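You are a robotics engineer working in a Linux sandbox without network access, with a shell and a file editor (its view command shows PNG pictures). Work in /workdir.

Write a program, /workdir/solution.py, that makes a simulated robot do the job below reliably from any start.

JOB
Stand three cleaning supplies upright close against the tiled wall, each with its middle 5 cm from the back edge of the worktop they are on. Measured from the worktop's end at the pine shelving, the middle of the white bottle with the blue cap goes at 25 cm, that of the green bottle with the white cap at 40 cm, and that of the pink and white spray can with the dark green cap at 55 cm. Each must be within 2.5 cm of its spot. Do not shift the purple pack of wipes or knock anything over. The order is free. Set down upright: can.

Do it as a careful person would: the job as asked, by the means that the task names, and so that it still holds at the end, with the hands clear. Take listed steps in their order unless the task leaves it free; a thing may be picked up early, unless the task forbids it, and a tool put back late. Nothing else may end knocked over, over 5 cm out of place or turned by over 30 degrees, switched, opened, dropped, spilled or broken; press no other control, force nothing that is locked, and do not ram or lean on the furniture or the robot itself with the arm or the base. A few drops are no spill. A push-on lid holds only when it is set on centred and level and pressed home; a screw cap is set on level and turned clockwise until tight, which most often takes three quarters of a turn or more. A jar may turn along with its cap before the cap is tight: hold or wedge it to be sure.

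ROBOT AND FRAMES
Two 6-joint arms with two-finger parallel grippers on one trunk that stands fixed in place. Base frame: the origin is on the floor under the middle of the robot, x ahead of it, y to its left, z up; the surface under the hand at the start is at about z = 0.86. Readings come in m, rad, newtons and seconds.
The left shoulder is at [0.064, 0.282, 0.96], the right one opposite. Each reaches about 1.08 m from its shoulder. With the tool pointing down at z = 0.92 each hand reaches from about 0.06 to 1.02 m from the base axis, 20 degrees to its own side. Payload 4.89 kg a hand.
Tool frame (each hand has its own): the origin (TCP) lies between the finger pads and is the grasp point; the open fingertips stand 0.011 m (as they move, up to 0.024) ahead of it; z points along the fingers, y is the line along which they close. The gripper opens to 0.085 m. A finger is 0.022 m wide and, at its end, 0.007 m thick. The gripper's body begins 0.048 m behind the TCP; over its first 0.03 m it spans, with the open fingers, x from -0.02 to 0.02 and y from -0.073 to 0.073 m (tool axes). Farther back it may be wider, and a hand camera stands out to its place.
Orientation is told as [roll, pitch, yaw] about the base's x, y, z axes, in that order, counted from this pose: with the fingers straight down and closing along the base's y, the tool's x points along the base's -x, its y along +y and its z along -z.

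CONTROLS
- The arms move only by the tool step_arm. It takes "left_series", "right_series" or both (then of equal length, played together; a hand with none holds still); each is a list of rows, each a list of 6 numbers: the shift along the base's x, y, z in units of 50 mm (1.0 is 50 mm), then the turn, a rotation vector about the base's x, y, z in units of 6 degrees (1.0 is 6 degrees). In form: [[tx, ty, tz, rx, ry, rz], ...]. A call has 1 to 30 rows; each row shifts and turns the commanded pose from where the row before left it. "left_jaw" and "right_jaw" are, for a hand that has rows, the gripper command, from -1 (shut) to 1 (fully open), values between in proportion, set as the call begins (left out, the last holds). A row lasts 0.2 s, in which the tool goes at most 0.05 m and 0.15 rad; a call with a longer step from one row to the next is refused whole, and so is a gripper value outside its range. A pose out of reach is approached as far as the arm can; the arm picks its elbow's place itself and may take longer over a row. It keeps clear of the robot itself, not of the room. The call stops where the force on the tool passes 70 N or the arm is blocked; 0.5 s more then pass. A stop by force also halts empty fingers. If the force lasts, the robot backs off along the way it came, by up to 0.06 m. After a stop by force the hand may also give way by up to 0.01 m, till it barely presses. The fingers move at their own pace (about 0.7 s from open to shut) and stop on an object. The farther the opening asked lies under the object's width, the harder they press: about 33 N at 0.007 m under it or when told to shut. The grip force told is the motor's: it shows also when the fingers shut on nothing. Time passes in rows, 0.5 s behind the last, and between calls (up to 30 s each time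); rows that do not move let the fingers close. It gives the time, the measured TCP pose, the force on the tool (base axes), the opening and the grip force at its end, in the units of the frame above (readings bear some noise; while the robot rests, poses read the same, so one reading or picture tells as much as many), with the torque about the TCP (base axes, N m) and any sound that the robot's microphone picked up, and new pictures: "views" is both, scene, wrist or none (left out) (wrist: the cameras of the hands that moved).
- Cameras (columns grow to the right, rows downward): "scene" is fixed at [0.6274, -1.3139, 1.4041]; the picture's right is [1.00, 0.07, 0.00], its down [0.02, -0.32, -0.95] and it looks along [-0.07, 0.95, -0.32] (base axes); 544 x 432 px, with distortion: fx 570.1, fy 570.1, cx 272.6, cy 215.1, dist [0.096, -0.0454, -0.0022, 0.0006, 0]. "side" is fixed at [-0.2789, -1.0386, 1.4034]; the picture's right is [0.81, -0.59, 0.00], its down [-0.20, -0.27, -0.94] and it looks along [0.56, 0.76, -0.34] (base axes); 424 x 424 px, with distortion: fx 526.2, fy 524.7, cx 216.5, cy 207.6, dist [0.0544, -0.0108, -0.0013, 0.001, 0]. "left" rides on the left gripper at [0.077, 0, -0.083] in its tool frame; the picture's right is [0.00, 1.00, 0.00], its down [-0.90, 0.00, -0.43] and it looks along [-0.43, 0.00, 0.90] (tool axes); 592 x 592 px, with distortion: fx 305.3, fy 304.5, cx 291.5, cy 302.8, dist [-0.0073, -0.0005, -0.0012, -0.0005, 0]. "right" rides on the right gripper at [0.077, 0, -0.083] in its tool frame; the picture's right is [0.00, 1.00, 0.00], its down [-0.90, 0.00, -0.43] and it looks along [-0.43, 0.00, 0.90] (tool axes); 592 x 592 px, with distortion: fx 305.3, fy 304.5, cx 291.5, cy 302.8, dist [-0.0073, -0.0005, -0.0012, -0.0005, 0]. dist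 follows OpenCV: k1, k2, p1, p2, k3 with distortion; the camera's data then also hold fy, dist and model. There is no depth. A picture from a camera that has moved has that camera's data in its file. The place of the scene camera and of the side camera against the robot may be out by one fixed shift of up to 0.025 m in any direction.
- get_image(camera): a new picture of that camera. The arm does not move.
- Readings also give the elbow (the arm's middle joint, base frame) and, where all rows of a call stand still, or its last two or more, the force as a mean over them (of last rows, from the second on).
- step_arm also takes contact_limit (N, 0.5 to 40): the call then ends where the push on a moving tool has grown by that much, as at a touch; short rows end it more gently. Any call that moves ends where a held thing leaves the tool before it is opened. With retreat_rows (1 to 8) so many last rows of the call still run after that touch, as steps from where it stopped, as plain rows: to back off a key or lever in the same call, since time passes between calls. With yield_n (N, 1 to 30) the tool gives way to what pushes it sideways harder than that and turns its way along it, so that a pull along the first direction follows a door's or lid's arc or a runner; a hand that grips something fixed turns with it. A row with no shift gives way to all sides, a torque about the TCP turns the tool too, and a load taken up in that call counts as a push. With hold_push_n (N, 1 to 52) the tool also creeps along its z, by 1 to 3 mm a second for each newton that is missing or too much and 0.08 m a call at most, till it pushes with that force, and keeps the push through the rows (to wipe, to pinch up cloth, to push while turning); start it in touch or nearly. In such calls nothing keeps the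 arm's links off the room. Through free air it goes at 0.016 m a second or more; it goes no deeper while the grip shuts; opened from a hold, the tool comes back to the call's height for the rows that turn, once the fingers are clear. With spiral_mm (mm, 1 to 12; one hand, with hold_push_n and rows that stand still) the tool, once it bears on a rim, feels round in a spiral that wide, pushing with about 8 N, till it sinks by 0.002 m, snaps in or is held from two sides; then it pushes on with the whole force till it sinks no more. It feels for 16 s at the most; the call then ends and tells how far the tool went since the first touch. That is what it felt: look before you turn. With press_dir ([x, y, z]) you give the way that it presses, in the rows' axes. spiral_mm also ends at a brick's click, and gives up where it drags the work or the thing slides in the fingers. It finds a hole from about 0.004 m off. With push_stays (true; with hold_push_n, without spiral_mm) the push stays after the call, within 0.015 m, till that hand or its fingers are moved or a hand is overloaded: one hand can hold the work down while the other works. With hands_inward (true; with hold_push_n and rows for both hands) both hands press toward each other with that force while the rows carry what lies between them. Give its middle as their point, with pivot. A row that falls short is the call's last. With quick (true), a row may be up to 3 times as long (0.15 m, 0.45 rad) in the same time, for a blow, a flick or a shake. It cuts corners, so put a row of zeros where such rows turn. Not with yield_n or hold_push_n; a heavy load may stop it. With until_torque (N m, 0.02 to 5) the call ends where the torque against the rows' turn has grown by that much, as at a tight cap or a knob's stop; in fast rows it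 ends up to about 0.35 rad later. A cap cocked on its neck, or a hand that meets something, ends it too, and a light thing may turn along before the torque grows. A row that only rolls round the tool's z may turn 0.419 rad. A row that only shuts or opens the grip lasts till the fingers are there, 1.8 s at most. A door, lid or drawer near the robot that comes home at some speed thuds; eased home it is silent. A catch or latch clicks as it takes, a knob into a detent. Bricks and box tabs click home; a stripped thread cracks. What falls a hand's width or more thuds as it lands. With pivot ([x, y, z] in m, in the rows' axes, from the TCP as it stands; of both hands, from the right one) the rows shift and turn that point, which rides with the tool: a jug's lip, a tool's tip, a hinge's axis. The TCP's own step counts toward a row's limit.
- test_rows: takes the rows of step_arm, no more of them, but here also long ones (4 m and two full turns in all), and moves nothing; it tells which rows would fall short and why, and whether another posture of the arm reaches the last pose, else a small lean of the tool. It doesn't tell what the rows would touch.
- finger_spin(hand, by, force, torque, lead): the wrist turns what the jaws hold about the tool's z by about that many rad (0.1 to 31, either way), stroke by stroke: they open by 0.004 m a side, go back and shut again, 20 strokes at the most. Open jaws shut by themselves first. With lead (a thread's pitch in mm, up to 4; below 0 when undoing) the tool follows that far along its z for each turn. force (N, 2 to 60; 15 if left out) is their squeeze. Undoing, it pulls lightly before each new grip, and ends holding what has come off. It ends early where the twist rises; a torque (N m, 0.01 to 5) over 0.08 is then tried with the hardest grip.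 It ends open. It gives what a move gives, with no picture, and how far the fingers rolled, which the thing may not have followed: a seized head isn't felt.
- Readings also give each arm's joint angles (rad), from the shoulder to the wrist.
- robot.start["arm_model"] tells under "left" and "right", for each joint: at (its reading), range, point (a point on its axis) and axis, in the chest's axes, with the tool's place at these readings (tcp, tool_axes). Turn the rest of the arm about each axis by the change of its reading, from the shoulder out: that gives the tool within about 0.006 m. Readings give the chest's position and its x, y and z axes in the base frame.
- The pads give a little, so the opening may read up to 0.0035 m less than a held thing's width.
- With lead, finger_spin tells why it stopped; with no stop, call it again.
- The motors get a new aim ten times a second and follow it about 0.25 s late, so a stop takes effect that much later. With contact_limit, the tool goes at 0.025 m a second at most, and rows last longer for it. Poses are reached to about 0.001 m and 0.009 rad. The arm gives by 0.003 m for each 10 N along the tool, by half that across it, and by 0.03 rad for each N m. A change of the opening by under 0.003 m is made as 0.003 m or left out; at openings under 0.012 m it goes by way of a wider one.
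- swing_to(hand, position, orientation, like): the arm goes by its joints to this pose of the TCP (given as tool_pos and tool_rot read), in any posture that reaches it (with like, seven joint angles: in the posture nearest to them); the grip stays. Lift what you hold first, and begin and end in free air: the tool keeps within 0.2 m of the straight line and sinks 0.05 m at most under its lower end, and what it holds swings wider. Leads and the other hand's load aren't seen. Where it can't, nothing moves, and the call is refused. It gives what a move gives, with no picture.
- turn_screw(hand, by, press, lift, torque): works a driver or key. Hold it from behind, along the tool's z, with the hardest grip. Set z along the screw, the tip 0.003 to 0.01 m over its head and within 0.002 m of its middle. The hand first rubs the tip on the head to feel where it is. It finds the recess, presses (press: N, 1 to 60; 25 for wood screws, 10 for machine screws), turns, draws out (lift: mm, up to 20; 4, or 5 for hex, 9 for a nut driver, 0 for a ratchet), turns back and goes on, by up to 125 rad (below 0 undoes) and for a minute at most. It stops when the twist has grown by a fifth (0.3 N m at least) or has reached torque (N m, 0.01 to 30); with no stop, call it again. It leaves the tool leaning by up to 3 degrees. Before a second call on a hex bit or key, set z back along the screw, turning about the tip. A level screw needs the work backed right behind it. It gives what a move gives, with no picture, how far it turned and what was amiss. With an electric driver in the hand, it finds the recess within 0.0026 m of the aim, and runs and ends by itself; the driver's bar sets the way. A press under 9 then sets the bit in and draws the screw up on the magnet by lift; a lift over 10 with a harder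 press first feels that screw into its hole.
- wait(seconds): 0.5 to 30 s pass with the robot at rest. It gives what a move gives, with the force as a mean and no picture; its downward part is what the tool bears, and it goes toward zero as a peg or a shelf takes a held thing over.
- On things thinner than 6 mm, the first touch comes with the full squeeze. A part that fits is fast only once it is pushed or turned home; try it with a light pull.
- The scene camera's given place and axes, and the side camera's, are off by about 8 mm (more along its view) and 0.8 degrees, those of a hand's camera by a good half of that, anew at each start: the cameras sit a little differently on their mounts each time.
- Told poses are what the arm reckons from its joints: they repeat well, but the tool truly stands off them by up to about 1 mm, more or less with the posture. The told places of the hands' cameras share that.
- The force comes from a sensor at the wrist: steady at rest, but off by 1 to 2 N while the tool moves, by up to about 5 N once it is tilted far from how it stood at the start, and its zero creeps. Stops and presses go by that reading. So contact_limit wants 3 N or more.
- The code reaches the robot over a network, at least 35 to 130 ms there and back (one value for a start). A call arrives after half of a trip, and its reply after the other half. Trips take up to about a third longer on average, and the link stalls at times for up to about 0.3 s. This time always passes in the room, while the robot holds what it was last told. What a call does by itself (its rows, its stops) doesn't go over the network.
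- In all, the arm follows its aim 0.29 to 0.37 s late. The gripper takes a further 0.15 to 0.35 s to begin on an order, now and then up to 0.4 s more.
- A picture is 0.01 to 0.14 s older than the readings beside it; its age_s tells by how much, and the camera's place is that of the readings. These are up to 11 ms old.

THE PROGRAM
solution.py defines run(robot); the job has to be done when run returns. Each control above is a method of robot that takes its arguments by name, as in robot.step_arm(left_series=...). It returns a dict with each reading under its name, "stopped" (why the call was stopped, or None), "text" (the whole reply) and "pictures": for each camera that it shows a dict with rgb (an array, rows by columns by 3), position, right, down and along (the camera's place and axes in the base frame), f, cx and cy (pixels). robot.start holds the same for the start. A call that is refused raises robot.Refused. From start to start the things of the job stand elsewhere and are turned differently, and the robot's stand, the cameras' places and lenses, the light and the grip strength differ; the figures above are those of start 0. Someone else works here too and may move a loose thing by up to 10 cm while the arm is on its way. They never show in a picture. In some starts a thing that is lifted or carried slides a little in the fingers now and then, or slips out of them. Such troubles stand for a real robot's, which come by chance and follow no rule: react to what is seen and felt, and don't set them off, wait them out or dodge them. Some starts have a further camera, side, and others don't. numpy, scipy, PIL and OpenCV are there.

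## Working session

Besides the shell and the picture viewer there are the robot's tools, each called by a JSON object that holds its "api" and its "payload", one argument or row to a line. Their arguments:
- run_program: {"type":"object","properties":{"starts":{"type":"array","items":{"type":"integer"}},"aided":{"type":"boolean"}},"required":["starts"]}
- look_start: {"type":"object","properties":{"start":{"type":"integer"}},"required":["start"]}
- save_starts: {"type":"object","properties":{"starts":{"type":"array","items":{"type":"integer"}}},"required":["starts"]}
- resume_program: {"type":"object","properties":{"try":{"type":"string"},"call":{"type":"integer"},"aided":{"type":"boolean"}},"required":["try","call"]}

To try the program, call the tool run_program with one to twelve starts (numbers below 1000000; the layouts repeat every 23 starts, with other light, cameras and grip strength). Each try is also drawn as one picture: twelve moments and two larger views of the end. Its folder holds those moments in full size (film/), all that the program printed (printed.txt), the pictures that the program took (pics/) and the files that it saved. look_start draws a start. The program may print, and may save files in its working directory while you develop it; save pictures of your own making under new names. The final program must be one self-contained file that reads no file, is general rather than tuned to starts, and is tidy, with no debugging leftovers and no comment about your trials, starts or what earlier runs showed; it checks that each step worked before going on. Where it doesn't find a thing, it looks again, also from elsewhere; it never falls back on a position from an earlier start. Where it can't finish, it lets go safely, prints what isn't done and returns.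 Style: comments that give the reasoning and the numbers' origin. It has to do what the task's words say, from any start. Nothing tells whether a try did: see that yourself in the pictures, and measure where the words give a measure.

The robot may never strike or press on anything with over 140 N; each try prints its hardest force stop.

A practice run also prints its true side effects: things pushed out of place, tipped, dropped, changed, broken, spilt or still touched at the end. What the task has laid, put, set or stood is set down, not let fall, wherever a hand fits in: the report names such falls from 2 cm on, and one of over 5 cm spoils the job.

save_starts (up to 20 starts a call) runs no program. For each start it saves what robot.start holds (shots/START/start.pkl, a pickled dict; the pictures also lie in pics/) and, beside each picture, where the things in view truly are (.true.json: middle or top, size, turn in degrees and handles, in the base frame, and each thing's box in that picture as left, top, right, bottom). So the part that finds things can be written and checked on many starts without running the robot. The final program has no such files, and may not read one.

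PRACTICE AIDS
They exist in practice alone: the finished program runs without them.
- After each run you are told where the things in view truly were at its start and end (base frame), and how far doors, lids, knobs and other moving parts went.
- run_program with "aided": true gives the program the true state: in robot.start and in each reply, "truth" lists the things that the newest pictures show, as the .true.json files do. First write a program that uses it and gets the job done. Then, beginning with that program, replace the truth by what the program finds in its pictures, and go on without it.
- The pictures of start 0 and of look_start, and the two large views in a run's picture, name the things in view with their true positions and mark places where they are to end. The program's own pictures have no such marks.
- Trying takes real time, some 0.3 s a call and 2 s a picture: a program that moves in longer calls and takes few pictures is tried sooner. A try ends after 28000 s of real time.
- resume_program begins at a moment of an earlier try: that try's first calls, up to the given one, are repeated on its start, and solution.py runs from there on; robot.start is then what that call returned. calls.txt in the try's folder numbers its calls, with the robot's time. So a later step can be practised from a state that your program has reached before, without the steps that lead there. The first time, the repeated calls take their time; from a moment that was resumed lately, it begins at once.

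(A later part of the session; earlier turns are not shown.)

```bash
cd /workdir && cat src/c_plan.py src/d_body.py
```

```text
# ---------------------------------------------------------------------------------------------
# The arms' geometry and the choice of grasps and paths
# ---------------------------------------------------------------------------------------------

class Arm:
    """Closed-form inverse kinematics in the elbow-up posture, and the arm's bulk as spheres.
    The right arm is the left one's mirror image."""

    SHOULDER, UPPER_ARM, FOREARM = 5, 10, 22  # how many of the spheres reach to the end of each

    def __init__(self, start, hand):
        model = start["arm_model"][hand]
        self.hand = hand
        self.mirror = np.array([1.0, 1.0 if hand == "left" else -1.0, 1.0])
        joints = [0, 1, 3, 4, 5, 6]  # the third reading belongs to no joint
        base, shoulder, elbow, wrist, knee, flange = np.array(model["point"])[joints]
        _, sideways, _, _, link, _ = np.array(model["axis"])[joints]
        hub = knee + ((flange - knee) @ link) * link  # where the last two axes cross
        across = lambda v: np.linalg.norm(v - (v @ sideways) * sideways)
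        self.base = (base + start["chest position"]) * self.mirror
        self.upper, self.fore = across(elbow - shoulder), across(wrist - elbow)
        self.link = across(hub - wrist)
        self.offset = abs((hub - base) @ sideways)
        self.upper_offset = abs((shoulder - base) @ sideways)
        self.tool = np.linalg.norm(model["tcp"] - hub)
        self.limits = np.array(model["range"])[joints]

    def solve(self, poses):
        """For each pose: the joint angles, the room to the arm's limits as a length, and the
        spheres of the links from the shoulder out."""
        axes = tool_axes(poses)
        tool_x, tool_z = axes[..., 0] * self.mirror, axes[..., 2] * self.mirror
        tcp = poses[:, :3] * self.mirror
        dot = lambda a, b: (a * b).sum(-1)
        hub = tcp - self.tool * tool_z
        out = hub - self.base
        radius = np.hypot(out[:, 0], out[:, 1])
        pan = np.arctan2(out[:, 1], out[:, 0]) + np.arcsin(np.minimum(self.offset / radius, 1))
        ahead = np.column_stack([np.cos(pan), np.sin(pan), 0 * pan])
        side = np.cross(UP, ahead)
        link = np.cross(tool_z, side)
        link /= np.linalg.norm(link, axis=1, keepdims=True) + 1e-9
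        wrist = hub + self.offset * side - self.link * link
        far, high = dot(wrist - self.base, ahead), wrist[:, 2] - self.base[2]
        span = np.hypot(far, high)
        bend = np.arccos(np.clip((span ** 2 - self.upper ** 2 - self.fore ** 2)
                                 / (2 * self.upper * self.fore), -1, 1))
        lean = np.arctan2(far, high) - np.arctan2(self.fore * np.sin(bend),
                                                  self.upper + self.fore * np.cos(bend))
        pitch = lean + bend - np.arctan2(-link[:, 2], dot(link, ahead))
        swing = np.arccos(np.clip(-dot(tool_z, side), -1, 1))
        roll = np.arctan2(dot(np.cross(link, tool_x), tool_z), -dot(link, tool_x))
        angles = np.column_stack([-pan, lean, bend, pitch, swing, roll])

        # Keep off the stretched elbow, the base's axis, the wrist's singular pose and the joints'
        # ends; 1 rad counts as 0.1 m.
        to_ends = np.minimum(angles - self.limits[:, 0], self.limits[:, 1] - angles).min(axis=1)
        room = np.min([self.upper + self.fore - span - 0.005, radius - self.offset - 0.03,
                       0.1 * (np.sin(swing) - 0.3), 0.1 * (to_ends - 0.15)], axis=0)

        base = np.broadcast_to(self.base, hub.shape)
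        elbow = base + self.upper * (np.sin(lean)[:, None] * ahead + np.cos(lean)[:, None] * UP)
        inward = self.upper_offset * side
        # (from, to, radius as seen in the scene pictures, number of spheres)
        capsules = [(base - 0.7 * inward, base - 1.16 * inward, 0.06, 2),
                    (base - inward, elbow - inward, 0.06, 8), (elbow - 0.6 * inward, elbow, 0.06, 2),
                    (elbow, wrist, 0.042, 10), (wrist + 0.015 * side, hub - self.link * link, 0.047, 5),
                    (hub - self.link * link, hub + 0.015 * link, 0.047, 4),
                    (hub - 0.015 * tool_z, tcp - 0.14 * tool_z, 0.045, 4)]
        centres = np.concatenate([np.linspace(a, b, n, axis=1) for a, b, _, n in capsules], axis=1)
        radii = np.repeat([c[2] for c in capsules], [c[3] for c in capsules])
        return angles, room, with_radii(centres * self.mirror, radii)


def with_radii(centres, radii):
    return np.concatenate([centres, np.broadcast_to(radii, centres.shape[:-1])[..., None]], -1)


def hand_spheres(opening):
    """The gripper and its camera in the tool's frame, from the sizes in the robot's description."""
    spheres = [(0, 0, -0.095, 0.04), (0.077, 0, -0.095, 0.032), (0.045, 0, -0.115, 0.03)]
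    for side in (-1, 1):
        spheres += [(x, side * (opening / 2 + 0.003), z, 0.005)
                    for x in (-0.006, 0.006) for z in (0.014, -0.005)]
        spheres += [(0, side * (opening / 2 + 0.009), -0.026, 0.013),
                    (0, side * (opening / 2 + 0.012), -0.045, 0.016),
                    (0, side * (opening / 4 + 0.031), -0.07, 0.021)]
    return np.array(spheres)


def carried(spheres, poses):
    """Spheres given in the tool's frame, at each of the poses."""
    centres = poses[:, None, :3] + np.einsum("nij,kj->nki", tool_axes(poses), spheres[:, :3])
    return with_radii(centres, spheres[:, 3])


def sphere_gap(a, b):
    a, b = a.reshape(-1, 4), b.reshape(-1, 4)
    return (cdist(a[:, :3], b[:, :3]) - a[:, 3:] - b[:, 3]).min() if len(b) else np.inf


def box_gap(spheres, low, high):
    beyond = np.maximum(np.array(low) - spheres[..., :3], spheres[..., :3] - np.array(high))
    distance = np.linalg.norm(np.maximum(beyond, 0), axis=-1) + np.minimum(beyond.max(axis=-1), 0)
    return (distance - spheres[..., 3]).min()


def sample_path(path, step=0.02):
    """Poses along straight legs between waypoints; a turn counts by its sweep at the wrist."""
    poses = [np.array(path[:1], float)]
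    for a, b in zip(path, path[1:]):
        count = int(max(np.linalg.norm(b[:3] - a[:3]), 0.25 * np.linalg.norm(b[3:] - a[3:])) / step)
        poses.append(np.linspace(a, b, count + 2)[1:])
    return np.vstack(poses)


@dataclass(frozen=True, eq=False)
class Transfer:
    """A planned move of one supply: the hand, its way in to the grasp, and how the supply ends."""
    hand: str
    grasp: Grasp
    opening: float
    entry: list
    goal: Placement
    merit: float


# Heights over the worktop. Sponges, mugs and brushes, up to LOW_THINGS tall, may be anywhere. Glass
# jugs and jars hardly show in a picture, so the back of the worktop to both sides of the row of
# spots counts as filled up to TALL_THINGS.
LOW_THINGS = 0.10
TALL_THINGS = 0.23
CARRYING_HEIGHTS = (0.135, 0.265)  # of the load's foot: over the low things, over the other supplies
HOVER = 0.025  # of a supply's foot, where the feeling for the worktop begins
AMPLE_GAP = 0.025  # more clearance than this is worth nothing more
LEAST_GAP = 0.003
FAR = 5.0


class Planner:
    """Chooses grasps and paths by their clearance from the room, the supplies and the robot."""

    # The robot's camera mast, measured in the scene pictures.
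    MAST = np.array([(-0.085, 0, z, 0.03) for z in np.arange(0.8, 1.45, 0.04)] + [(-0.06, 0, 1.52, 0.12)])
    SOLIDS = [((-FAR, -FAR, -FAR), (0, FAR, FAR)),  # wall
              ((-FAR, -FAR, -FAR), (SHELVING_DEPTH, 0, FAR)),  # shelving
              ((-FAR, -FAR, 0.08), (0.86, -0.09, 0.22)),  # the open door that juts out of it
              ((-FAR, -FAR, -FAR), (0.35, WHITE.spot - 0.115, TALL_THINGS - 0.04)),
              ((-FAR, CAN.spot + 0.15, -FAR), (0.35, FAR, TALL_THINGS))]
    # Where the tallest of the low things stand. Even a landing hand keeps its camera out of it.
    WASHING_UP = ((0.35, 0, -FAR), (0.50, FAR, LOW_THINGS))
    # The pack of wipes may lie anywhere along the front edge, and jut out over it. An arm that
    # turns outward swings its shoulder forward at that height.
    WIPES = ((0, 0, -FAR), (WORKTOP_DEPTH + 0.02, FAR, 0.055))

    def __init__(self, arms, room, hand_poses, placements, missed_picks=()):
        self.arms, self.room, self.hand_poses, self.placements = arms, room, hand_poses, placements
        self.missed_picks = missed_picks

    def gap(self, hand, path, opening=FULL_OPENING, grasp=None, ignore=None, landing=False):
        """The least clearance along a path. `ignore` is the supply that the hand goes for; when
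        `landing`, the hand and its load may come down among the low things."""
        arm, poses = self.arms[hand], sample_path(path)
        angles, room, links = arm.solve(poses)
        if room.min() < 0 or np.abs(np.diff(angles, axis=0)).max(initial=0) > 0.4:
            return min(room.min(), -0.001)
        gripper = carried(hand_spheres(opening), poses)
        load = carried(grasp.in_tool().spheres(), poses) if grasp else gripper[:, :0]
        everything = np.concatenate([links, gripper, load], axis=1)
        local = lambda spheres: with_radii(self.room.local(spheres[..., :3]), spheres[..., 3])

        other = HANDS[hand == "left"]
        other_pose = self.hand_poses[other][None]
        robot = np.vstack([self.MAST, self.arms[other].solve(other_pose)[2][0],
                           carried(hand_spheres(FULL_OPENING), other_pose)[0]])
        supplies = np.vstack([np.zeros((0, 4))] + [
            p.spheres() for s, p in self.placements.items() if s is not ignore])
        stand = np.array([(*(arm.base * arm.mirror - UP * drop), 0.075) for drop in (0, 0.06, 0.12)])
        inner, outer = links[:, None, :Arm.UPPER_ARM], everything[:, Arm.FOREARM:, None]
        to_own_arm = (np.linalg.norm(outer[..., :3] - inner[..., :3], axis=-1) - outer[..., 3] - inner[..., 3]).min()
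        robot_parts = everything[:, :everything.shape[1] - load.shape[1]]
        stooping = poses[:, 2].min() < WORKTOP_Z + 0.05  # for a supply that lies
        among_low = (links[:, :-2] if landing else everything)[:, Arm.SHOULDER:]
        # The robot holds its parts some 0.03 m apart by itself, so they get that much more.
        gaps = [room.min(), sphere_gap(everything, robot) - 0.03, to_own_arm - 0.02,
                sphere_gap(outer, stand) - 0.02, sphere_gap(everything, supplies),
                box_gap(local(among_low), (-FAR, 0, -FAR), (WORKTOP_DEPTH, FAR, LOW_THINGS)),
                box_gap(local(robot_parts), (-FAR, 0, -FAR), (WORKTOP_DEPTH, FAR, 0)) + 0.015 * landing,
                box_gap(local(gripper[:, :3]), *self.WASHING_UP) + (0.04 if stooping else 0.01),
                box_gap(local(links[:, :Arm.SHOULDER]), *self.WIPES), box_gap(local(robot_parts), *self.SOLIDS[0])]
        gaps += [box_gap(local(robot_parts if landing else everything), *box) for box in self.SOLIDS[1:]]
        return min(AMPLE_GAP, *gaps)

    def best_path(self, hand, paths, **kwargs):
        """Of the paths, the one with the best balance of clearance and shortness, and its merit."""
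        best = None, -np.inf
        for path in sorted(paths, key=path_length):
            cost = 0.01 * path_length(path)
            if AMPLE_GAP - cost <= best[1]:
                break
            gap = self.gap(hand, path, **kwargs)
            if gap >= LEAST_GAP and gap - cost > best[1]:
                best = path, gap - cost
        return best

    def route(self, hand, start, goal):
        """A path for the empty hand: straight, or over everything, or by way of the arm's front."""
        paths = [[start, goal]]
        for height in (0.33, 0.42):
            up, over = (np.r_[p[:2], max(p[2], WORKTOP_Z + height), p[3:]] for p in (start, goal))
            front = np.array([0.38, 0.2 * self.arms[hand].mirror[1], WORKTOP_Z + height, 10 * DEG, 0])
            for via in ([up], [over], [up, over], [front], [up, front], [front, over], [up, front, over]):
                paths.append([start, *via, goal])
        return self.best_path(hand, paths)[0]

    def leanings(self, hand, pose):
        """The pose as it is, and leaning more away from the shoulder, which gains reach higher up."""
        out = pose[:3] - self.arms[hand].base * self.arms[hand].mirror
        least = 20 * DEG * np.cos(pose[4] - np.arctan2(out[1], out[0]))
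        return [pose] + [np.r_[pose[:3], least, pose[4]]] * int((least - pose[3]) * least > 0)

    def entries(self, hand, pick, upright):
        """Ways for the open hand to a pose around a supply, each from where its camera sees it."""
        if not upright:
            over = np.r_[pick[:2], WORKTOP_Z + LOW_THINGS + 0.07, pick[3:]]
            return [[pose, shifted(pick, 0.05 * UP), pick] for pose in self.leanings(hand, over)]
        over = np.r_[pick[:2], WORKTOP_Z + TALL_THINGS + 0.045, pick[3:]]
        back = shifted(pick, -0.09 * heading(pick[4]) + 0.045 * UP)  # the fingertips are clear of it
        behind = np.r_[back[:2] - 0.06 * heading(pick[4])[:2], WORKTOP_Z + 0.30, back[3:]]
        return [[pose, (over + pick) / 2, pick] for pose in self.leanings(hand, over)] + [[behind, back, pick]]

    def way_out(self, hand, pose, supply, opening=FULL_OPENING):
        """The clearest way up from a pose at a supply, as (gap, path): an entry in reverse, always rising."""
        paths = [[np.r_[p[:2], max(p[2], pose[2] + 0.02 * count), p[3:]] for count, p in enumerate(entry[::-1])]
                 for entry in self.entries(hand, pose, upright=pose[2] > WORKTOP_Z + 0.07)]
        gaps = [self.gap(hand, path, opening, ignore=supply, landing=True) for path in paths]
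        return max(gaps), paths[np.argmax(gaps)]

    @cache
    def picks(self, hand, placement):
        """The workable ways to take a supply, as (merit, grasp, opening, entry), best first.
        Those like one that has failed lose merit, so that another side is tried in the end."""
        found = []
        for cost, grasp, yaw, opening in grasp_choices(placement):
            for turn in (wrap(yaw), wrap(yaw) - np.copysign(2 * np.pi, wrap(yaw))):
                if abs(turn) < 1.5 * np.pi:
                    pick = grasp.pose(placement, turn)
                    entry, merit = self.best_path(hand, self.entries(hand, pick, placement.upright),
                                                  opening=opening, ignore=grasp.supply, landing=True)
                    misses = sum(np.linalg.norm(pick[:2] - missed[:2]) < 0.02 and abs(turn - missed[4]) < 45 * DEG
                                 for missed in self.missed_picks)
                    if entry:
                        found.append((merit - cost - 0.005 * abs(turn) - 0.012 * misses, grasp, opening, entry))
        return sorted(found, key=lambda pick: -pick[0])

    def places(self, hand, grasp, goal):
        """The workable poses to set a supply down as `goal`, as (merit, pose), best first.
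        A standing supply may be turned any way."""
        found = []
        for yaw in self.room.yaw + np.arange(-60, 61, 10) * DEG if goal.upright else [goal.yaw]:
            place = grasp.pose(goal, yaw)
            gap = self.gap(hand, self.lead_in(place) + [place], ignore=grasp.supply, landing=True)
            if gap >= LEAST_GAP:
                gap = min(gap, self.way_out(hand, place, grasp.supply)[0])
            if gap >= LEAST_GAP:
                slack = min(self.arms[hand].solve(place[None])[1][0], 0.06)
                found.append((gap + 0.2 * slack - 0.003 * abs(yaw - self.room.yaw), place))
        return sorted(found, key=lambda entry: -entry[0])

    def set_back(self, pose):
        """The pose kept 0.13 m from the wall. Higher up, the arms reach no nearer."""
        return shifted(pose, -max(0.13 - self.room.local(pose[:3])[0], 0) * heading(self.room.yaw))

    def lead_in(self, place):
        """From the carrying height down to just over a set-down pose."""
        return [shifted(self.set_back(place), CARRYING_HEIGHTS[0] * UP), shifted(place, HOVER * UP)]

    def lift(self, hand, grasp, start, height):
        """The way up from `start` until all of the load is `height` over the worktop, or None."""
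        paths = []
        for up in self.leanings(hand, self.set_back(start)):
            load = grasp.held_at(up).spheres()
            rise = max(WORKTOP_Z + height - np.min(load[:, 2] - load[:, 3]), 0)
            paths.append([start, shifted(start, min(HOVER, rise) * UP), shifted(up, rise * UP)])
        return self.best_path(hand, paths, opening=grasp.width, grasp=grasp, ignore=grasp.supply, landing=True)[0]

    def carry(self, hand, grasp, start, goal):
        """The best way for the loaded hand, as (merit, path), or None. The path ends with a pose
        that hovers over the goal and one that sets the load down."""
        options = dict(opening=grasp.width, grasp=grasp, ignore=grasp.supply)
        place = grasp.pose(goal, start[4])
        if np.linalg.norm(grasp.held_at(start).foot - goal.foot) < 0.08:  # too near for anything to be between
            hover = shifted(place, HOVER * UP)
            path = [start, np.r_[start[:2], max(start[2], hover[2]), start[3:]], hover, place]
            gap = min(self.gap(hand, path[1:], landing=True, **options), self.way_out(hand, place, grasp.supply)[0])
            if gap >= LEAST_GAP:
                return gap + AMPLE_GAP, path

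        lifts = [(height, lift) for height in CARRYING_HEIGHTS if (lift := self.lift(hand, grasp, start, height))]
        found = []
        for (merit, place), (height, lift) in itertools.product(self.places(hand, grasp, goal)[:4], lifts):
            end, hover = self.lead_in(place)
            depth, along, _ = self.room.local(lift[-1][:3])
            lane = self.room.local(end[:3])[1]
            detours = [[], [(0.3, lane)], [(depth, lane)], [(0.3, along), (0.3, lane)],
                       [(depth, along + 0.12), (0.3, lane)], [(0.3, lane + 0.12)], [(0.3, lane - 0.12)]]
            paths = [[lift[-1], *(np.r_[self.room.point(*corner)[:2], place[2] + height, end[3:]]
                                  for corner in detour), end] for detour in detours]
            path, path_merit = self.best_path(hand, paths, **options)
            if path:
                found.append((merit + path_merit - 0.05 * height, lift + path[1:] + [hover, place]))
                if path_merit > AMPLE_GAP / 2:
                    break
        return max(found, key=lambda way: way[0], default=None)

    def transfer(self, placement, goal):
        """The best way to bring a supply from its placement to `goal`, or None."""
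        found = []
        for hand in HANDS:
            workable = 0
            for merit, grasp, opening, entry in self.picks(hand, placement)[:20]:
                way = self.carry(hand, grasp, entry[-1], goal)
                if way and self.route(hand, self.hand_poses[hand], entry[0]):
                    found.append(Transfer(hand, grasp, opening, entry, grasp.held_at(way[1][-1]), merit + way[0]))
                    workable += 1
                if workable == 3:
                    break
        return max(found, key=lambda transfer: transfer.merit, default=None)


def grasp_choices(placement):
    """Ways to grip a supply, as (cost, grasp, the tool's yaw, opening). A cost is the clearance
    that is worth giving up to avoid that way."""
    supply = placement.supply
    if not placement.upright:
        # Their weight acts about 0.1 m from the foot. Held farther from there, they swing.
        for height, tilt in itertools.product((0.10, 0.112), (52, 58, 65, 78, 90, 102, 115)):
            back = supply.half_widths(height)[1] - 0.019  # keeps it 6 mm off the gripper's body
            grasp = Grasp(supply, height, back, tilt * DEG, across_wide=True)
            yield 2e-4 * abs(tilt - 65) + 0.3 * (height - 0.10), grasp, placement.yaw, FULL_OPENING
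        return
    for height, tilt in supply.grips:
        # Held 10 mm short of its axis, it stays clear of the gripper's body at these tilts.
        grasp = Grasp(supply, height, 0.010 * min(tilt / 37, 1), tilt * DEG)
        # Higher up a bottle tapers, and has less way to slide before it is lost.
        cost = 1e-4 * abs(tilt - 55) + 0.7 * (height - supply.grips[0][0])
        if supply.is_round:
            turns = [(yaw * DEG, 0) for yaw in range(-120, 121, 20)]
        else:  # fingers that are somewhat askew turn a bottle square as they shut
            turns = [(placement.yaw + flip + skew * DEG, 7e-4 * abs(skew))
                     for flip in (0, np.pi) for skew in (0, -10, 10, -20, 20)]
            for side in (-1, 1):  # its wide side leaves the open fingers only a few millimetres
                wide = replace(grasp, back=0.004, across_wide=True)
                yield cost + 0.018, wide, placement.yaw + side * np.pi / 2, FULL_OPENING
        for yaw, skew_cost in turns:
            yield cost + skew_cost, grasp, yaw, FULL_OPENING
            yield cost + skew_cost + 0.005, grasp, yaw, grasp.width + 0.022


def path_length(path):
    legs = np.diff(path, axis=0)
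    return np.linalg.norm(legs[:, :3], axis=1).sum() + 0.1 * np.linalg.norm(legs[:, 3:], axis=1).sum()


# ---------------------------------------------------------------------------------------------
# Moving the hands
# ---------------------------------------------------------------------------------------------

ROW_TIME = 0.2
ROW_UNITS = np.array([0.05] * 3 + [6 * DEG] * 3)
MOST_ROWS = 30
STILL = [[0.0] * 6]
TOOL_DOWN = np.diag([-1.0, 1.0, -1.0])  # the pose that the robot's angles are counted from


class Body:
    """The robot's controls in terms of tool poses, with the newest readings."""

    def __init__(self, robot):
        self.robot = robot
        self.reading = robot.start
        # The yaw is carried along because a reading can't tell +180 from -180 degrees.
        self.yaws = dict.fromkeys(HANDS, 0.0)

    def axes(self, hand):
        return Rotation.from_euler("xyz", self.reading[f"{hand}_tool_rot"]).as_matrix() @ TOOL_DOWN

    def pose(self, hand):
        axes = self.axes(hand)
        yaw = self.yaws[hand] + wrap(np.arctan2(-axes[0, 1], axes[1, 1]) - self.yaws[hand])
        return np.r_[self.reading[f"{hand}_tool_pos"], np.arctan2(-axes[2, 0], -axes[2, 2]), yaw]

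    def poses(self):
        return {hand: self.pose(hand) for hand in HANDS}

    def opening(self, hand):
        return self.reading[f"{hand}_gripper_width"]

    def step(self, **arguments):
        """One call of step_arm; returns why it was stopped or refused, or None."""
        try:
            self.reading = self.robot.step_arm(**arguments)
        except self.robot.Refused as refusal:
            return str(refusal)
        return self.reading["stopped"]

    def rows(self, hand, poses):
        """Rows that lead from the hand's measured pose through the given ones."""
        points = np.vstack([self.pose(hand)[:3], poses[:, :3]])
        turns = Rotation.from_matrix(np.concatenate([self.axes(hand)[None], tool_axes(poses)]))
        steps = np.hstack([np.diff(points, axis=0), (turns[1:] * turns[:-1].inv()).as_rotvec()])
        return (steps / ROW_UNITS).tolist()

    def follow(self, paths, speed=0.2, **options):
        """Moves each hand along its waypoints; returns why a call was stopped, or None."""
        legs = {hand: timed([self.pose(hand), *path], speed) for hand, path in paths.items()}
        count = max(map(len, legs.values()))
        for poses in legs.values():
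            poses += poses[-1:] * (count - len(poses))
        for chunk in np.array_split(np.arange(count), -(-count // (MOST_ROWS - 1))):
            parts = {hand: np.array(poses)[chunk] for hand, poses in legs.items()}
            rows = {f"{hand}_series": self.rows(hand, part) + STILL for hand, part in parts.items()}
            stopped = self.step(**rows, **options)
            for hand, part in parts.items():
                nearest = np.linalg.norm(part[:, :3] - self.pose(hand)[:3], axis=1).argmin()
                self.yaws[hand] = part[nearest if stopped else -1, 4]
                if not stopped and np.linalg.norm(self.pose(hand)[:3] - part[-1, :3]) > 0.01:
                    stopped = f"the {hand} hand fell short"
            if stopped:
                return stopped
        return None

    def move(self, hand, path, speed=0.2, **options):
        stopped = self.follow({hand: path}, speed, **options)
        if stopped:
            raise Trouble(f"the {hand} arm was stopped: {stopped}")

    def lower(self, hand, distance):
        """Sinks by at most `distance`; returns whether it ended on a touch. Rows of 1.5 mm keep
        what the arm's lag adds to the 4 N of the touch to a few newtons."""
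        depths = np.arange(0.0015, distance, 0.0015)
        poses = np.array([shifted(self.pose(hand), -depth * UP) for depth in depths])
        return any(self.step(**{f"{hand}_series": self.rows(hand, part)}, contact_limit=4)
                   for part in np.array_split(poses, -(-len(poses) // MOST_ROWS)))

    def set_jaws(self, hand, opening):
        """Opens or shuts the fingers; 1.2 s cover their delay and their travel."""
        command = float(np.clip(2 * opening / FULL_OPENING - 1, -1, 1))
        self.step(**{f"{hand}_series": STILL * 6, f"{hand}_jaw": command})

    def picture(self, camera):
        return self.robot.get_image(camera=camera)["pictures"][camera]

    def view(self, hand):
        return View.of(self.picture(hand), self.opening(hand))


def timed(path, speed):
    """One pose a row along the waypoints, each leg eased in and out so that a load isn't jerked."""
    poses = []
    for a, b in zip(path, path[1:]):
        length = max(np.linalg.norm(b[:3] - a[:3]), 0.36 * np.linalg.norm(b[3:] - a[3:]))
        if length > 5e-4 or (b is path[-1] and not poses):
            count = int(np.ceil(length / (speed * ROW_TIME))) + 2
            shares = np.minimum(1.0, np.minimum(np.arange(1, count + 1), np.arange(count, 0, -1)) / 3)
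            shares = np.cumsum(shares) / shares.sum()
            poses += [a + share * (b - a) for share in shares]
    return poses
```

```bash
cd /workdir && cat src/z_dev.py lg.sh sp.py ov.py ed.py build.sh; ls runs | tail -20
```

```text
# ---- development logging (not part of the final program) ----
import sys, pickle, time
_LOG = []
def _note(*a): _LOG.append(' '.join(map(str, a)))
_perform, _look, _survey, _follow, _step, _run, _slid, _refit = Job.perform, Job.look, Job.survey, Body.follow, Body.step, run, GripWatch.has_slid, refit
_J = {}
def perform(self, t):
    g = t.grasp
    print('%s %s h%d t%d w%d yaw %d op%d ->%s %s' % (g.supply.name[:5], t.hand[0], g.height*1e3, g.tilt/DEG, g.across_wide, t.entry[-1][4]/DEG, t.opening*1e3, self.room.local(t.goal.foot)[:2].round(2), '' if t.goal.upright else 'lying'))
    _note('PERFORM', g, t.hand)
    _perform(self, t)
def survey(self):
    _survey(self)
    _note('SURVEY', len(self.views), [(s.name[:5], p.at(.1).round(3).tolist(), int(p.yaw/DEG), p.upright, round(float(likeness(self.views, p)), 2)) for s, p in self.placements.items()])
    if len(self.views) != 4: print('survey views', len(self.views), [s.name[:5] for s in self.placements])
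def step(self, **k):
    r = _step(self, **k); h = 'left' if 'left_series' in k else 'right'
    _note('  step', h[0], 't=%.1f' % self.reading['clock'], self.pose(h).round(3).tolist(), 'w', self.opening(h), 'F', self.reading[h+'_ft_force'], {a: b for a, b in k.items() if 'series' not in a}, r or '')
    if r and k.get('contact_limit') != 4: print('  stop t=%.0f' % self.reading['clock'], r[:70])
    return r
def has_slid(self, view, pose):
    r = _slid(self, view, pose); g = self.grasp
    _note('  watch', r, round(g.height, 3), round(g.back, 3), round(g.tilt/DEG))
    if r: print('  slid h%d b%d t%d' % (g.height*1e3, g.back*1e3, g.tilt/DEG))
    return r
_picture = Body.picture
_PICS = []
def picture(self, camera):
    p = _picture(self, camera); _note('  picture', len(_PICS), camera)
    _PICS.append(dict(hand=camera, pic=p, pose=self.pose(camera), opening=self.opening(camera), clock=self.reading['clock']))
    return p
_bear = Job.take_bearings
def take_bearings(self):
    _J['job'] = self; _bear(self); _note('ROOM', self.room, self.mounts); print('room %.3f %.3f %.1f' % (self.room.x, self.room.y, self.room.yaw/DEG))
def refit(views, placement, *a, **k):
    r = _refit(views, placement, *a, **k)
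    if sys._getframe(1).f_code.co_name == 'reach_for': _note('  refit', r.at(.1).round(4).tolist(), int(r.yaw/DEG), len(views), round(float(likeness(views, r)), 2))
    return r
Job.perform, Job.survey, Body.step, GripWatch.has_slid, Body.picture, Job.take_bearings = perform, survey, step, has_slid, picture, take_bearings
def run(robot):
    t0 = time.time()
    try: _run(robot)
    finally:
        j = _J['job']; print('clock %.0f real %.0f pics %d' % (j.body.reading['clock'], time.time()-t0, len(_PICS)))
        open('log.txt', 'w').write('\n'.join(_LOG)+'\n')
        pickle.dump(dict(pics=_PICS, room=j.room and (j.room.x, j.room.y, j.room.yaw), mounts=j.mounts), open('pics.pkl', 'wb'))
# lg.sh run fromtime totime
awk -v a=$2 -v b=$3 '{ if (match($0,/t=[0-9.]+/) && $1=="step") t=substr($0,RSTART+2,RLENGTH-2)+0; if (t>=a && t<=b) print }' runs/$1/log.txt | sed -e 's/^PERFORM.*height=/PERFORM h=/' -e 's/np.True_/T/g; s/np.False_/F/g; s/: the force on the tool changed.*/ CONTACT/; s/: the held thing left.*/ LEFT/; s/^  step //; s/ {} $//; s/contact_limit/cl/' | awk '/^  picture/{printf " pic%s", $2; next} /^  (watch|refit)/{printf " |%s", $0; next} {printf "\n%s", $0}' | cut -c1-210
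echo
"""python3 sp.py runs/X cols size idx...  -> pics/a.png"""
import sys,pickle,cv2,numpy as np
d=pickle.load(open(sys.argv[1]+'/pics.pkl','rb')); cols,size=int(sys.argv[2]),int(sys.argv[3]); ims=[]
for i in map(int,sys.argv[4:]):
    im=cv2.resize(np.asarray(d['pics'][i]['pic']['rgb'])[:,:,::-1].copy(),(size,size),interpolation=cv2.INTER_AREA)
    cv2.putText(im,'%d %s'%(i,d['pics'][i]['hand']),(4,16),0,.55,(0,255,255),1); ims.append(im)
while len(ims)%cols: ims.append(0*ims[0])
cv2.imwrite('pics/a.png',np.vstack([np.hstack(ims[i:i+cols]) for i in range(0,len(ims),cols)]))
"""python3 ov.py run:idx:supply:x:y:yaw[:L] ... -> pics/a.png with the outline of that placement"""
import sys,pickle
exec(''.join(open('src/%s.py'%f).read() for f in 'a_head b_see'.split()))
ims=[];D={}
for a in sys.argv[1:]:
    r,i,u,x,y,yaw,*L=a.split(':'); d=D.setdefault(r,None) or pickle.load(open('runs/%s/pics.pkl'%r,'rb')); D[r]=d
    l=d['pics'][int(i)]; v=View.of(l['pic'],l['opening']).remounted(*d['mounts'][l['hand']]); u=dict(w=WHITE,g=GREEN,c=CAN)[u]
    p=(Placement.lying if L else Placement.standing)(u,float(x),float(y),float(yaw)*DEG)
    im=np.asarray(l['pic']['rgb'])[:,:,::-1].copy(); im[np.isnan(v.maps['white']),2]=110
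    for n,c,_ in parts(p):
        for q in v.outline(c,64)[0]: cv2.circle(im,tuple(int(x) for x in q),2,(0,255,255),-1)
    print(a,'like %.2f'%likeness([v],p),[(round(float(v.contrast(n,c,.007)),2),np.round(v.filling(n,c),2).tolist()) for n,c,_ in parts(p)])
    ims.append(cv2.resize(im,(450,450),interpolation=cv2.INTER_AREA))
while len(ims)%4: ims.append(0*ims[0])
cv2.imwrite('pics/a.png',np.vstack([np.hstack(ims[i:i+4]) for i in range(0,len(ims),4)]))
def sub(f,a,b):
    s=open(f).read(); assert s.count(a)==1,(f,a,s.count(a)); open(f,'w').write(s.replace(a,b))
def between(f,a,b,new):
    s=open(f).read(); i=s.index(a); j=s.index(b,i); open(f,'w').write(s[:i]+new+s[j:])
A,B,C,D,J,Z=['src/%s.py'%f for f in 'a_head b_see c_plan d_body e_job z_dev'.split()]
cd /workdir; cat src/a_head.py src/b_see.py src/c_plan.py src/d_body.py src/e_job.py ${1:+src/z_dev.py} > solution.py; python3 -c "import solution"; rm -rf __pycache__; wc -l solution.py
011_start46
011_start49
011_start55
011_start57
012_start72
012_start78
012_start80
012_start81
012_start82
012_start86
013_start105
013_start106
013_start109
013_start111
013_start113
013_start114
013_start92
013_start94
013_start97
013_start98
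```

```bash
cd /workdir && ls runs/013_start92 runs/013_start92/film; cat runs/013_start92/printed.txt; sh lg.sh 013_start92 0 170
```

```text
runs/013_start92:
calls.txt
film
film.png
log.txt
pics
pics.pkl
printed.txt
solution.py

runs/013_start92/film:
00_0s.png
01_30s.png
02_52s.png
03_79s.png
04_103s.png
05_125s.png
06_163s.png
07_196s.png
08_250s.png
09_323s.png
10_382s.png
11_451s.png
room 0.993 0.394 -0.3
green r h120 t55 w0 yaw 0 op85 ->[0.05 0.4 ] 
white r h140 t55 w0 yaw 0 op85 ->[0.05 0.25] 
  slid h168 b10 t55
  slid h190 b11 t56
  slid h194 b54 t47
  slid h206 b45 t34
white r h100 t90 w1 yaw 7 op85 ->[0.64 0.46] lying
The white bottle needs another try: it is not where it was.
white r h100 t90 w1 yaw 7 op85 ->[0.64 0.46] lying
The white bottle needs another try: it is not where it was.
white r h100 t90 w1 yaw 7 op85 ->[0.64 0.46] lying
The white bottle needs another try: it is not where it was.
white r h100 t78 w1 yaw 11 op85 ->[0.64 0.38] lying
The white bottle needs another try: it is not where it was.
white r h100 t90 w1 yaw 7 op85 ->[0.64 0.46] lying
The white bottle needs another try: it is not where it was.
white r h100 t90 w1 yaw 7 op85 ->[0.64 0.46] lying
The white bottle needs another try: it is not where it was.
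spray r h135 t56 w0 yaw 0 op85 ->[0.05 0.55] 
Not done: the white bottle lies on its side.
Done: the green bottle stands 1 mm from its spot.
Done: the spray can stands 3 mm from its spot.
clock 451 real 639 pics 83

l t=2.0 [0.5, 0.253, 1.259, -0.002, 0.0] w 0.0852 F [-0.2, 0.0, -0.1]
l t=4.6 [0.36, 0.2, 1.37, -0.002, 0.0] w 0.0852 F [0.7, -0.5, 0.1] pic0 pic1
l t=8.2 [0.578, 0.168, 1.26, 0.384, 0.001] w 0.0852 F [-0.3, -0.1, 0.0]
r t=11.0 [0.58, -0.222, 1.26, 0.382, -0.003] w 0.0852 F [-0.7, -0.1, 0.4] pic2 pic3
ROOM Room(x=np.float64(0.9931826434484944), y=np.float64(0.3938108876098991), yaw=np.float64(-0.005233496478392829)) {'left': (array([ 0.00150418, -0.00528065,  0.00423256]), array([ 0.00422728, -0.00170994,  0
l t=15.9 [0.573, 0.166, 1.26, 0.384, 0.003] w 0.0852 F [0.0, 0.5, 0.6]
r t=17.5 [0.57, -0.224, 1.26, 0.387, 0.006] w 0.0852 F [-0.5, 0.4, 0.9] pic4 pic5
l t=20.6 [0.36, 0.2, 1.37, 0.007, -0.002] w 0.0852 F [0.1, -0.3, 0.3]
r t=23.2 [0.36, -0.25, 1.37, -0.005, -0.0] w 0.0852 F [-0.1, 0.2, 0.3] pic6 pic7
l t=27.4 [0.27, 0.33, 1.42, -0.002, -0.002] w 0.0852 F [-0.7, -0.3, 0.6]
r t=29.6 [0.27, -0.33, 1.42, 0.004, -0.002] w 0.0852 F [0.3, -0.1, 0.0]
SURVEY 4 [('white', [0.537, 0.164, 0.96], 0, T, 0.62), ('green', [0.321, 0.039, 0.96], 0, T, 0.7), ('spray', [0.448, -0.072, 0.96], 0, T, 0.65)]
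PERFORM h=0.12, back=0.01, tilt=0.9599310885968813, across_wide=False) right
r t=36.3 [0.31, 0.04, 1.136, 0.955, -0.004] w 0.0852 F [-0.3, -0.2, 1.1] pic8 |  refit [0.3176, 0.0369, 0.96] 0 1 0.81 |  refit [0.3207, 0.0374, 0.96] -1 5 0.7
r t=40.7 [0.311, 0.037, 1.058, 0.967, 0.004] w 0.0852 F [-0.4, 0.3, 0.7] {'cl': 6}  pic9 |  refit [0.3251, 0.0382, 0.96] 0 1 0.36 |  refit [0.3205, 0.0373, 0.96] 1 6 0.62
r t=45.1 [0.31, 0.037, 0.98, 0.955, 0.004] w 0.0852 F [-0.3, 0.2, 1.1] {'cl': 6} 
r t=48.0 [0.31, 0.037, 0.98, 0.956, 0.001] w 0.0496 F [0.1, 0.1, 4.7] {'right_jaw': -1.0}  pic10
r t=49.8 [0.31, 0.037, 1.005, 0.955, 0.002] w 0.0496 F [-0.2, 0.0, -2.2] pic11 |  watch False 0.12 0.01 55
r t=52.3 [0.311, 0.037, 1.117, 0.955, 0.002] w 0.0496 F [-0.1, 0.0, -2.8] pic12 |  watch False 0.12 0.01 55
r t=55.3 [0.495, 0.024, 1.116, 0.958, -0.005] w 0.0496 F [-0.5, 0.0, -2.7] pic13 |  watch False 0.12 0.01 55
r t=58.2 [0.678, 0.009, 1.116, 0.96, -0.005] w 0.0496 F [-0.8, -0.1, -2.6] pic14 |  watch False 0.12 0.01 55
r t=61.2 [0.861, -0.006, 1.114, 0.96, -0.007] w 0.0496 F [-0.6, 0.2, -2.4] pic15 |  watch False 0.12 0.01 55
r t=67.8 [0.926, -0.006, 1.005, 0.958, 0.002] w 0.0496 F [-0.6, 0.1, -2.2] {'cl': 5}  pic16 |  watch False 0.12 0.01 55
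r t=72.9 [0.927, -0.006, 0.98, 0.958, 0.004] w 0.0496 F [-0.5, 0.4, -0.9] {'cl': 4} stopped in row 21 (right hand) CONTACT pic17 |  watch False 0.12 0.01 55
r t=75.8 [0.927, -0.006, 0.98, 0.958, 0.004] w 0.0852 F [-0.6, 0.3, 0.9] {'right_jaw': 1.0} 
r t=79.2 [0.927, -0.006, 1.135, 0.958, 0.004] w 0.0852 F [-0.4, 0.1, 0.2]
r t=84.6 [0.271, -0.33, 1.419, 0.002, 0.005] w 0.0852 F [-0.2, 0.2, 0.2]
l t=88.0 [0.572, 0.166, 1.26, 0.388, 0.0] w 0.0852 F [-0.3, -0.2, 0.6]
r t=91.2 [0.569, -0.224, 1.26, 0.382, -0.002] w 0.0852 F [-0.7, -0.5, 0.4] pic18 pic19
l t=94.3 [0.36, 0.2, 1.37, -0.005, 0.002] w 0.0852 F [-0.4, 0.1, 0.0]
r t=96.9 [0.361, -0.25, 1.37, -0.002, 0.002] w 0.0852 F [0.3, 0.2, 0.4] pic20 pic21
l t=101.0 [0.27, 0.33, 1.42, -0.0, 0.0] w 0.0852 F [0.2, -0.8, 0.9]
r t=103.2 [0.27, -0.33, 1.42, -0.0, 0.002] w 0.0852 F [0.2, 0.1, -0.1]
SURVEY 4 [('white', [0.537, 0.164, 0.96], 0, T, 0.62), ('green', [0.94, -0.005, 0.96], 0, T, 0.32), ('spray', [0.448, -0.072, 0.96], 0, T, 0.64)]
PERFORM h=0.14, back=0.01, tilt=0.9599310885968813, across_wide=False) right
r t=109.3 [0.528, 0.164, 1.135, 0.96, -0.017] w 0.0852 F [-0.7, -0.3, 0.9] pic22 |  refit [0.5375, 0.163, 0.96] 0 1 0.83 |  refit [0.5375, 0.1643, 0.96] -1 5 0.64
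r t=113.3 [0.528, 0.165, 1.068, 0.96, -0.017] w 0.0852 F [-0.6, 0.0, 0.9] {'cl': 6}  pic23 |  refit [0.5391, 0.1627, 0.96] 0 1 0.55 |  refit [0.5374, 0.164, 0.96] 2 6 0.62
r t=117.2 [0.527, 0.164, 1.0, 0.96, -0.017] w 0.0852 F [-0.4, 0.0, 1.0] {'cl': 6} 
r t=120.0 [0.527, 0.164, 1.0, 0.96, -0.013] w 0.0452 F [-0.8, -0.4, 0.8] {'right_jaw': -1.0}  pic24
r t=121.9 [0.527, 0.164, 1.027, 0.962, -0.016] w 0.0452 F [-0.5, -0.5, 1.6] pic25 |  watch True 0.168 0.011 56
r t=124.5 [0.527, 0.164, 1.05, 0.965, -0.017] w 0.0392 F [-1.2, -0.1, 0.7] pic26 |  watch True 0.191 0.011 57
r t=126.6 [0.528, 0.164, 1.073, 0.96, -0.016] w 0.0404 F [-0.2, 0.2, -6.1] pic27 |  watch True 0.194 0.055 48
r t=128.7 [0.527, 0.164, 1.1, 0.96, -0.016] w 0.0404 F [-0.3, 0.1, -6.3] pic28 |  watch True 0.207 0.045 34
r t=130.8 [0.527, 0.164, 1.125, 0.96, -0.016] w 0.0404 F [-0.7, 0.2, -6.9] pic29 |  watch False 0.207 0.045 34
r t=132.9 [0.526, 0.164, 1.182, 0.96, -0.016] w 0.0404 F [-0.2, 0.1, -6.3] pic30 |  watch False 0.207 0.045 34
r t=135.7 [0.418, 0.068, 1.192, 0.782, -0.008] w 0.0404 F [-0.2, 0.3, -6.5] pic31 |  watch False 0.207 0.045 34
r t=138.4 [0.305, -0.028, 1.202, 0.599, -0.007] w 0.0404 F [-0.3, 0.4, -6.8] pic32 |  watch False 0.207 0.045 34
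r t=144.2 [0.306, -0.028, 1.092, 0.595, -0.007] w 0.0404 F [-0.8, 0.1, -6.5] {'cl': 5}  pic33 |  watch False 0.207 0.045 34
r t=150.5 [0.306, -0.027, 1.057, 0.594, -0.007] w 0.0404 F [-0.5, -0.3, -6.0] {'cl': 4} stopped in row 26 (right hand) CONTACT pic34 |  watch False 0.207 0.045 34
r t=153.7 [0.306, -0.027, 1.057, 0.592, -0.007] w 0.0852 F [-0.5, 0.1, 0.3] {'right_jaw': 1.0} 
r t=156.3 [0.306, -0.027, 1.135, 0.593, -0.008] w 0.0852 F [-0.7, 0.0, 0.2]
r t=159.9 [0.27, -0.33, 1.42, -0.0, 0.005] w 0.0852 F [-0.1, 0.2, 0.1]
l t=163.3 [0.572, 0.166, 1.26, 0.386, 0.001] w 0.0852 F [0.2, -0.1, 0.5]
r t=166.5 [0.57, -0.224, 1.26, 0.382, -0.001] w 0.0852 F [-0.9, -0.4, 0.4] pic35 pic36
l t=169.6 [0.36, 0.2, 1.371, 0.004, 0.002] w 0.0852 F [0.0, -0.2, 1.3]
```

```bash
cd /workdir && python3 sp.py runs/013_start92 4 400 23 24 25 26 27 28 30 32 33 34 35 38
```

```text
(no output)
```

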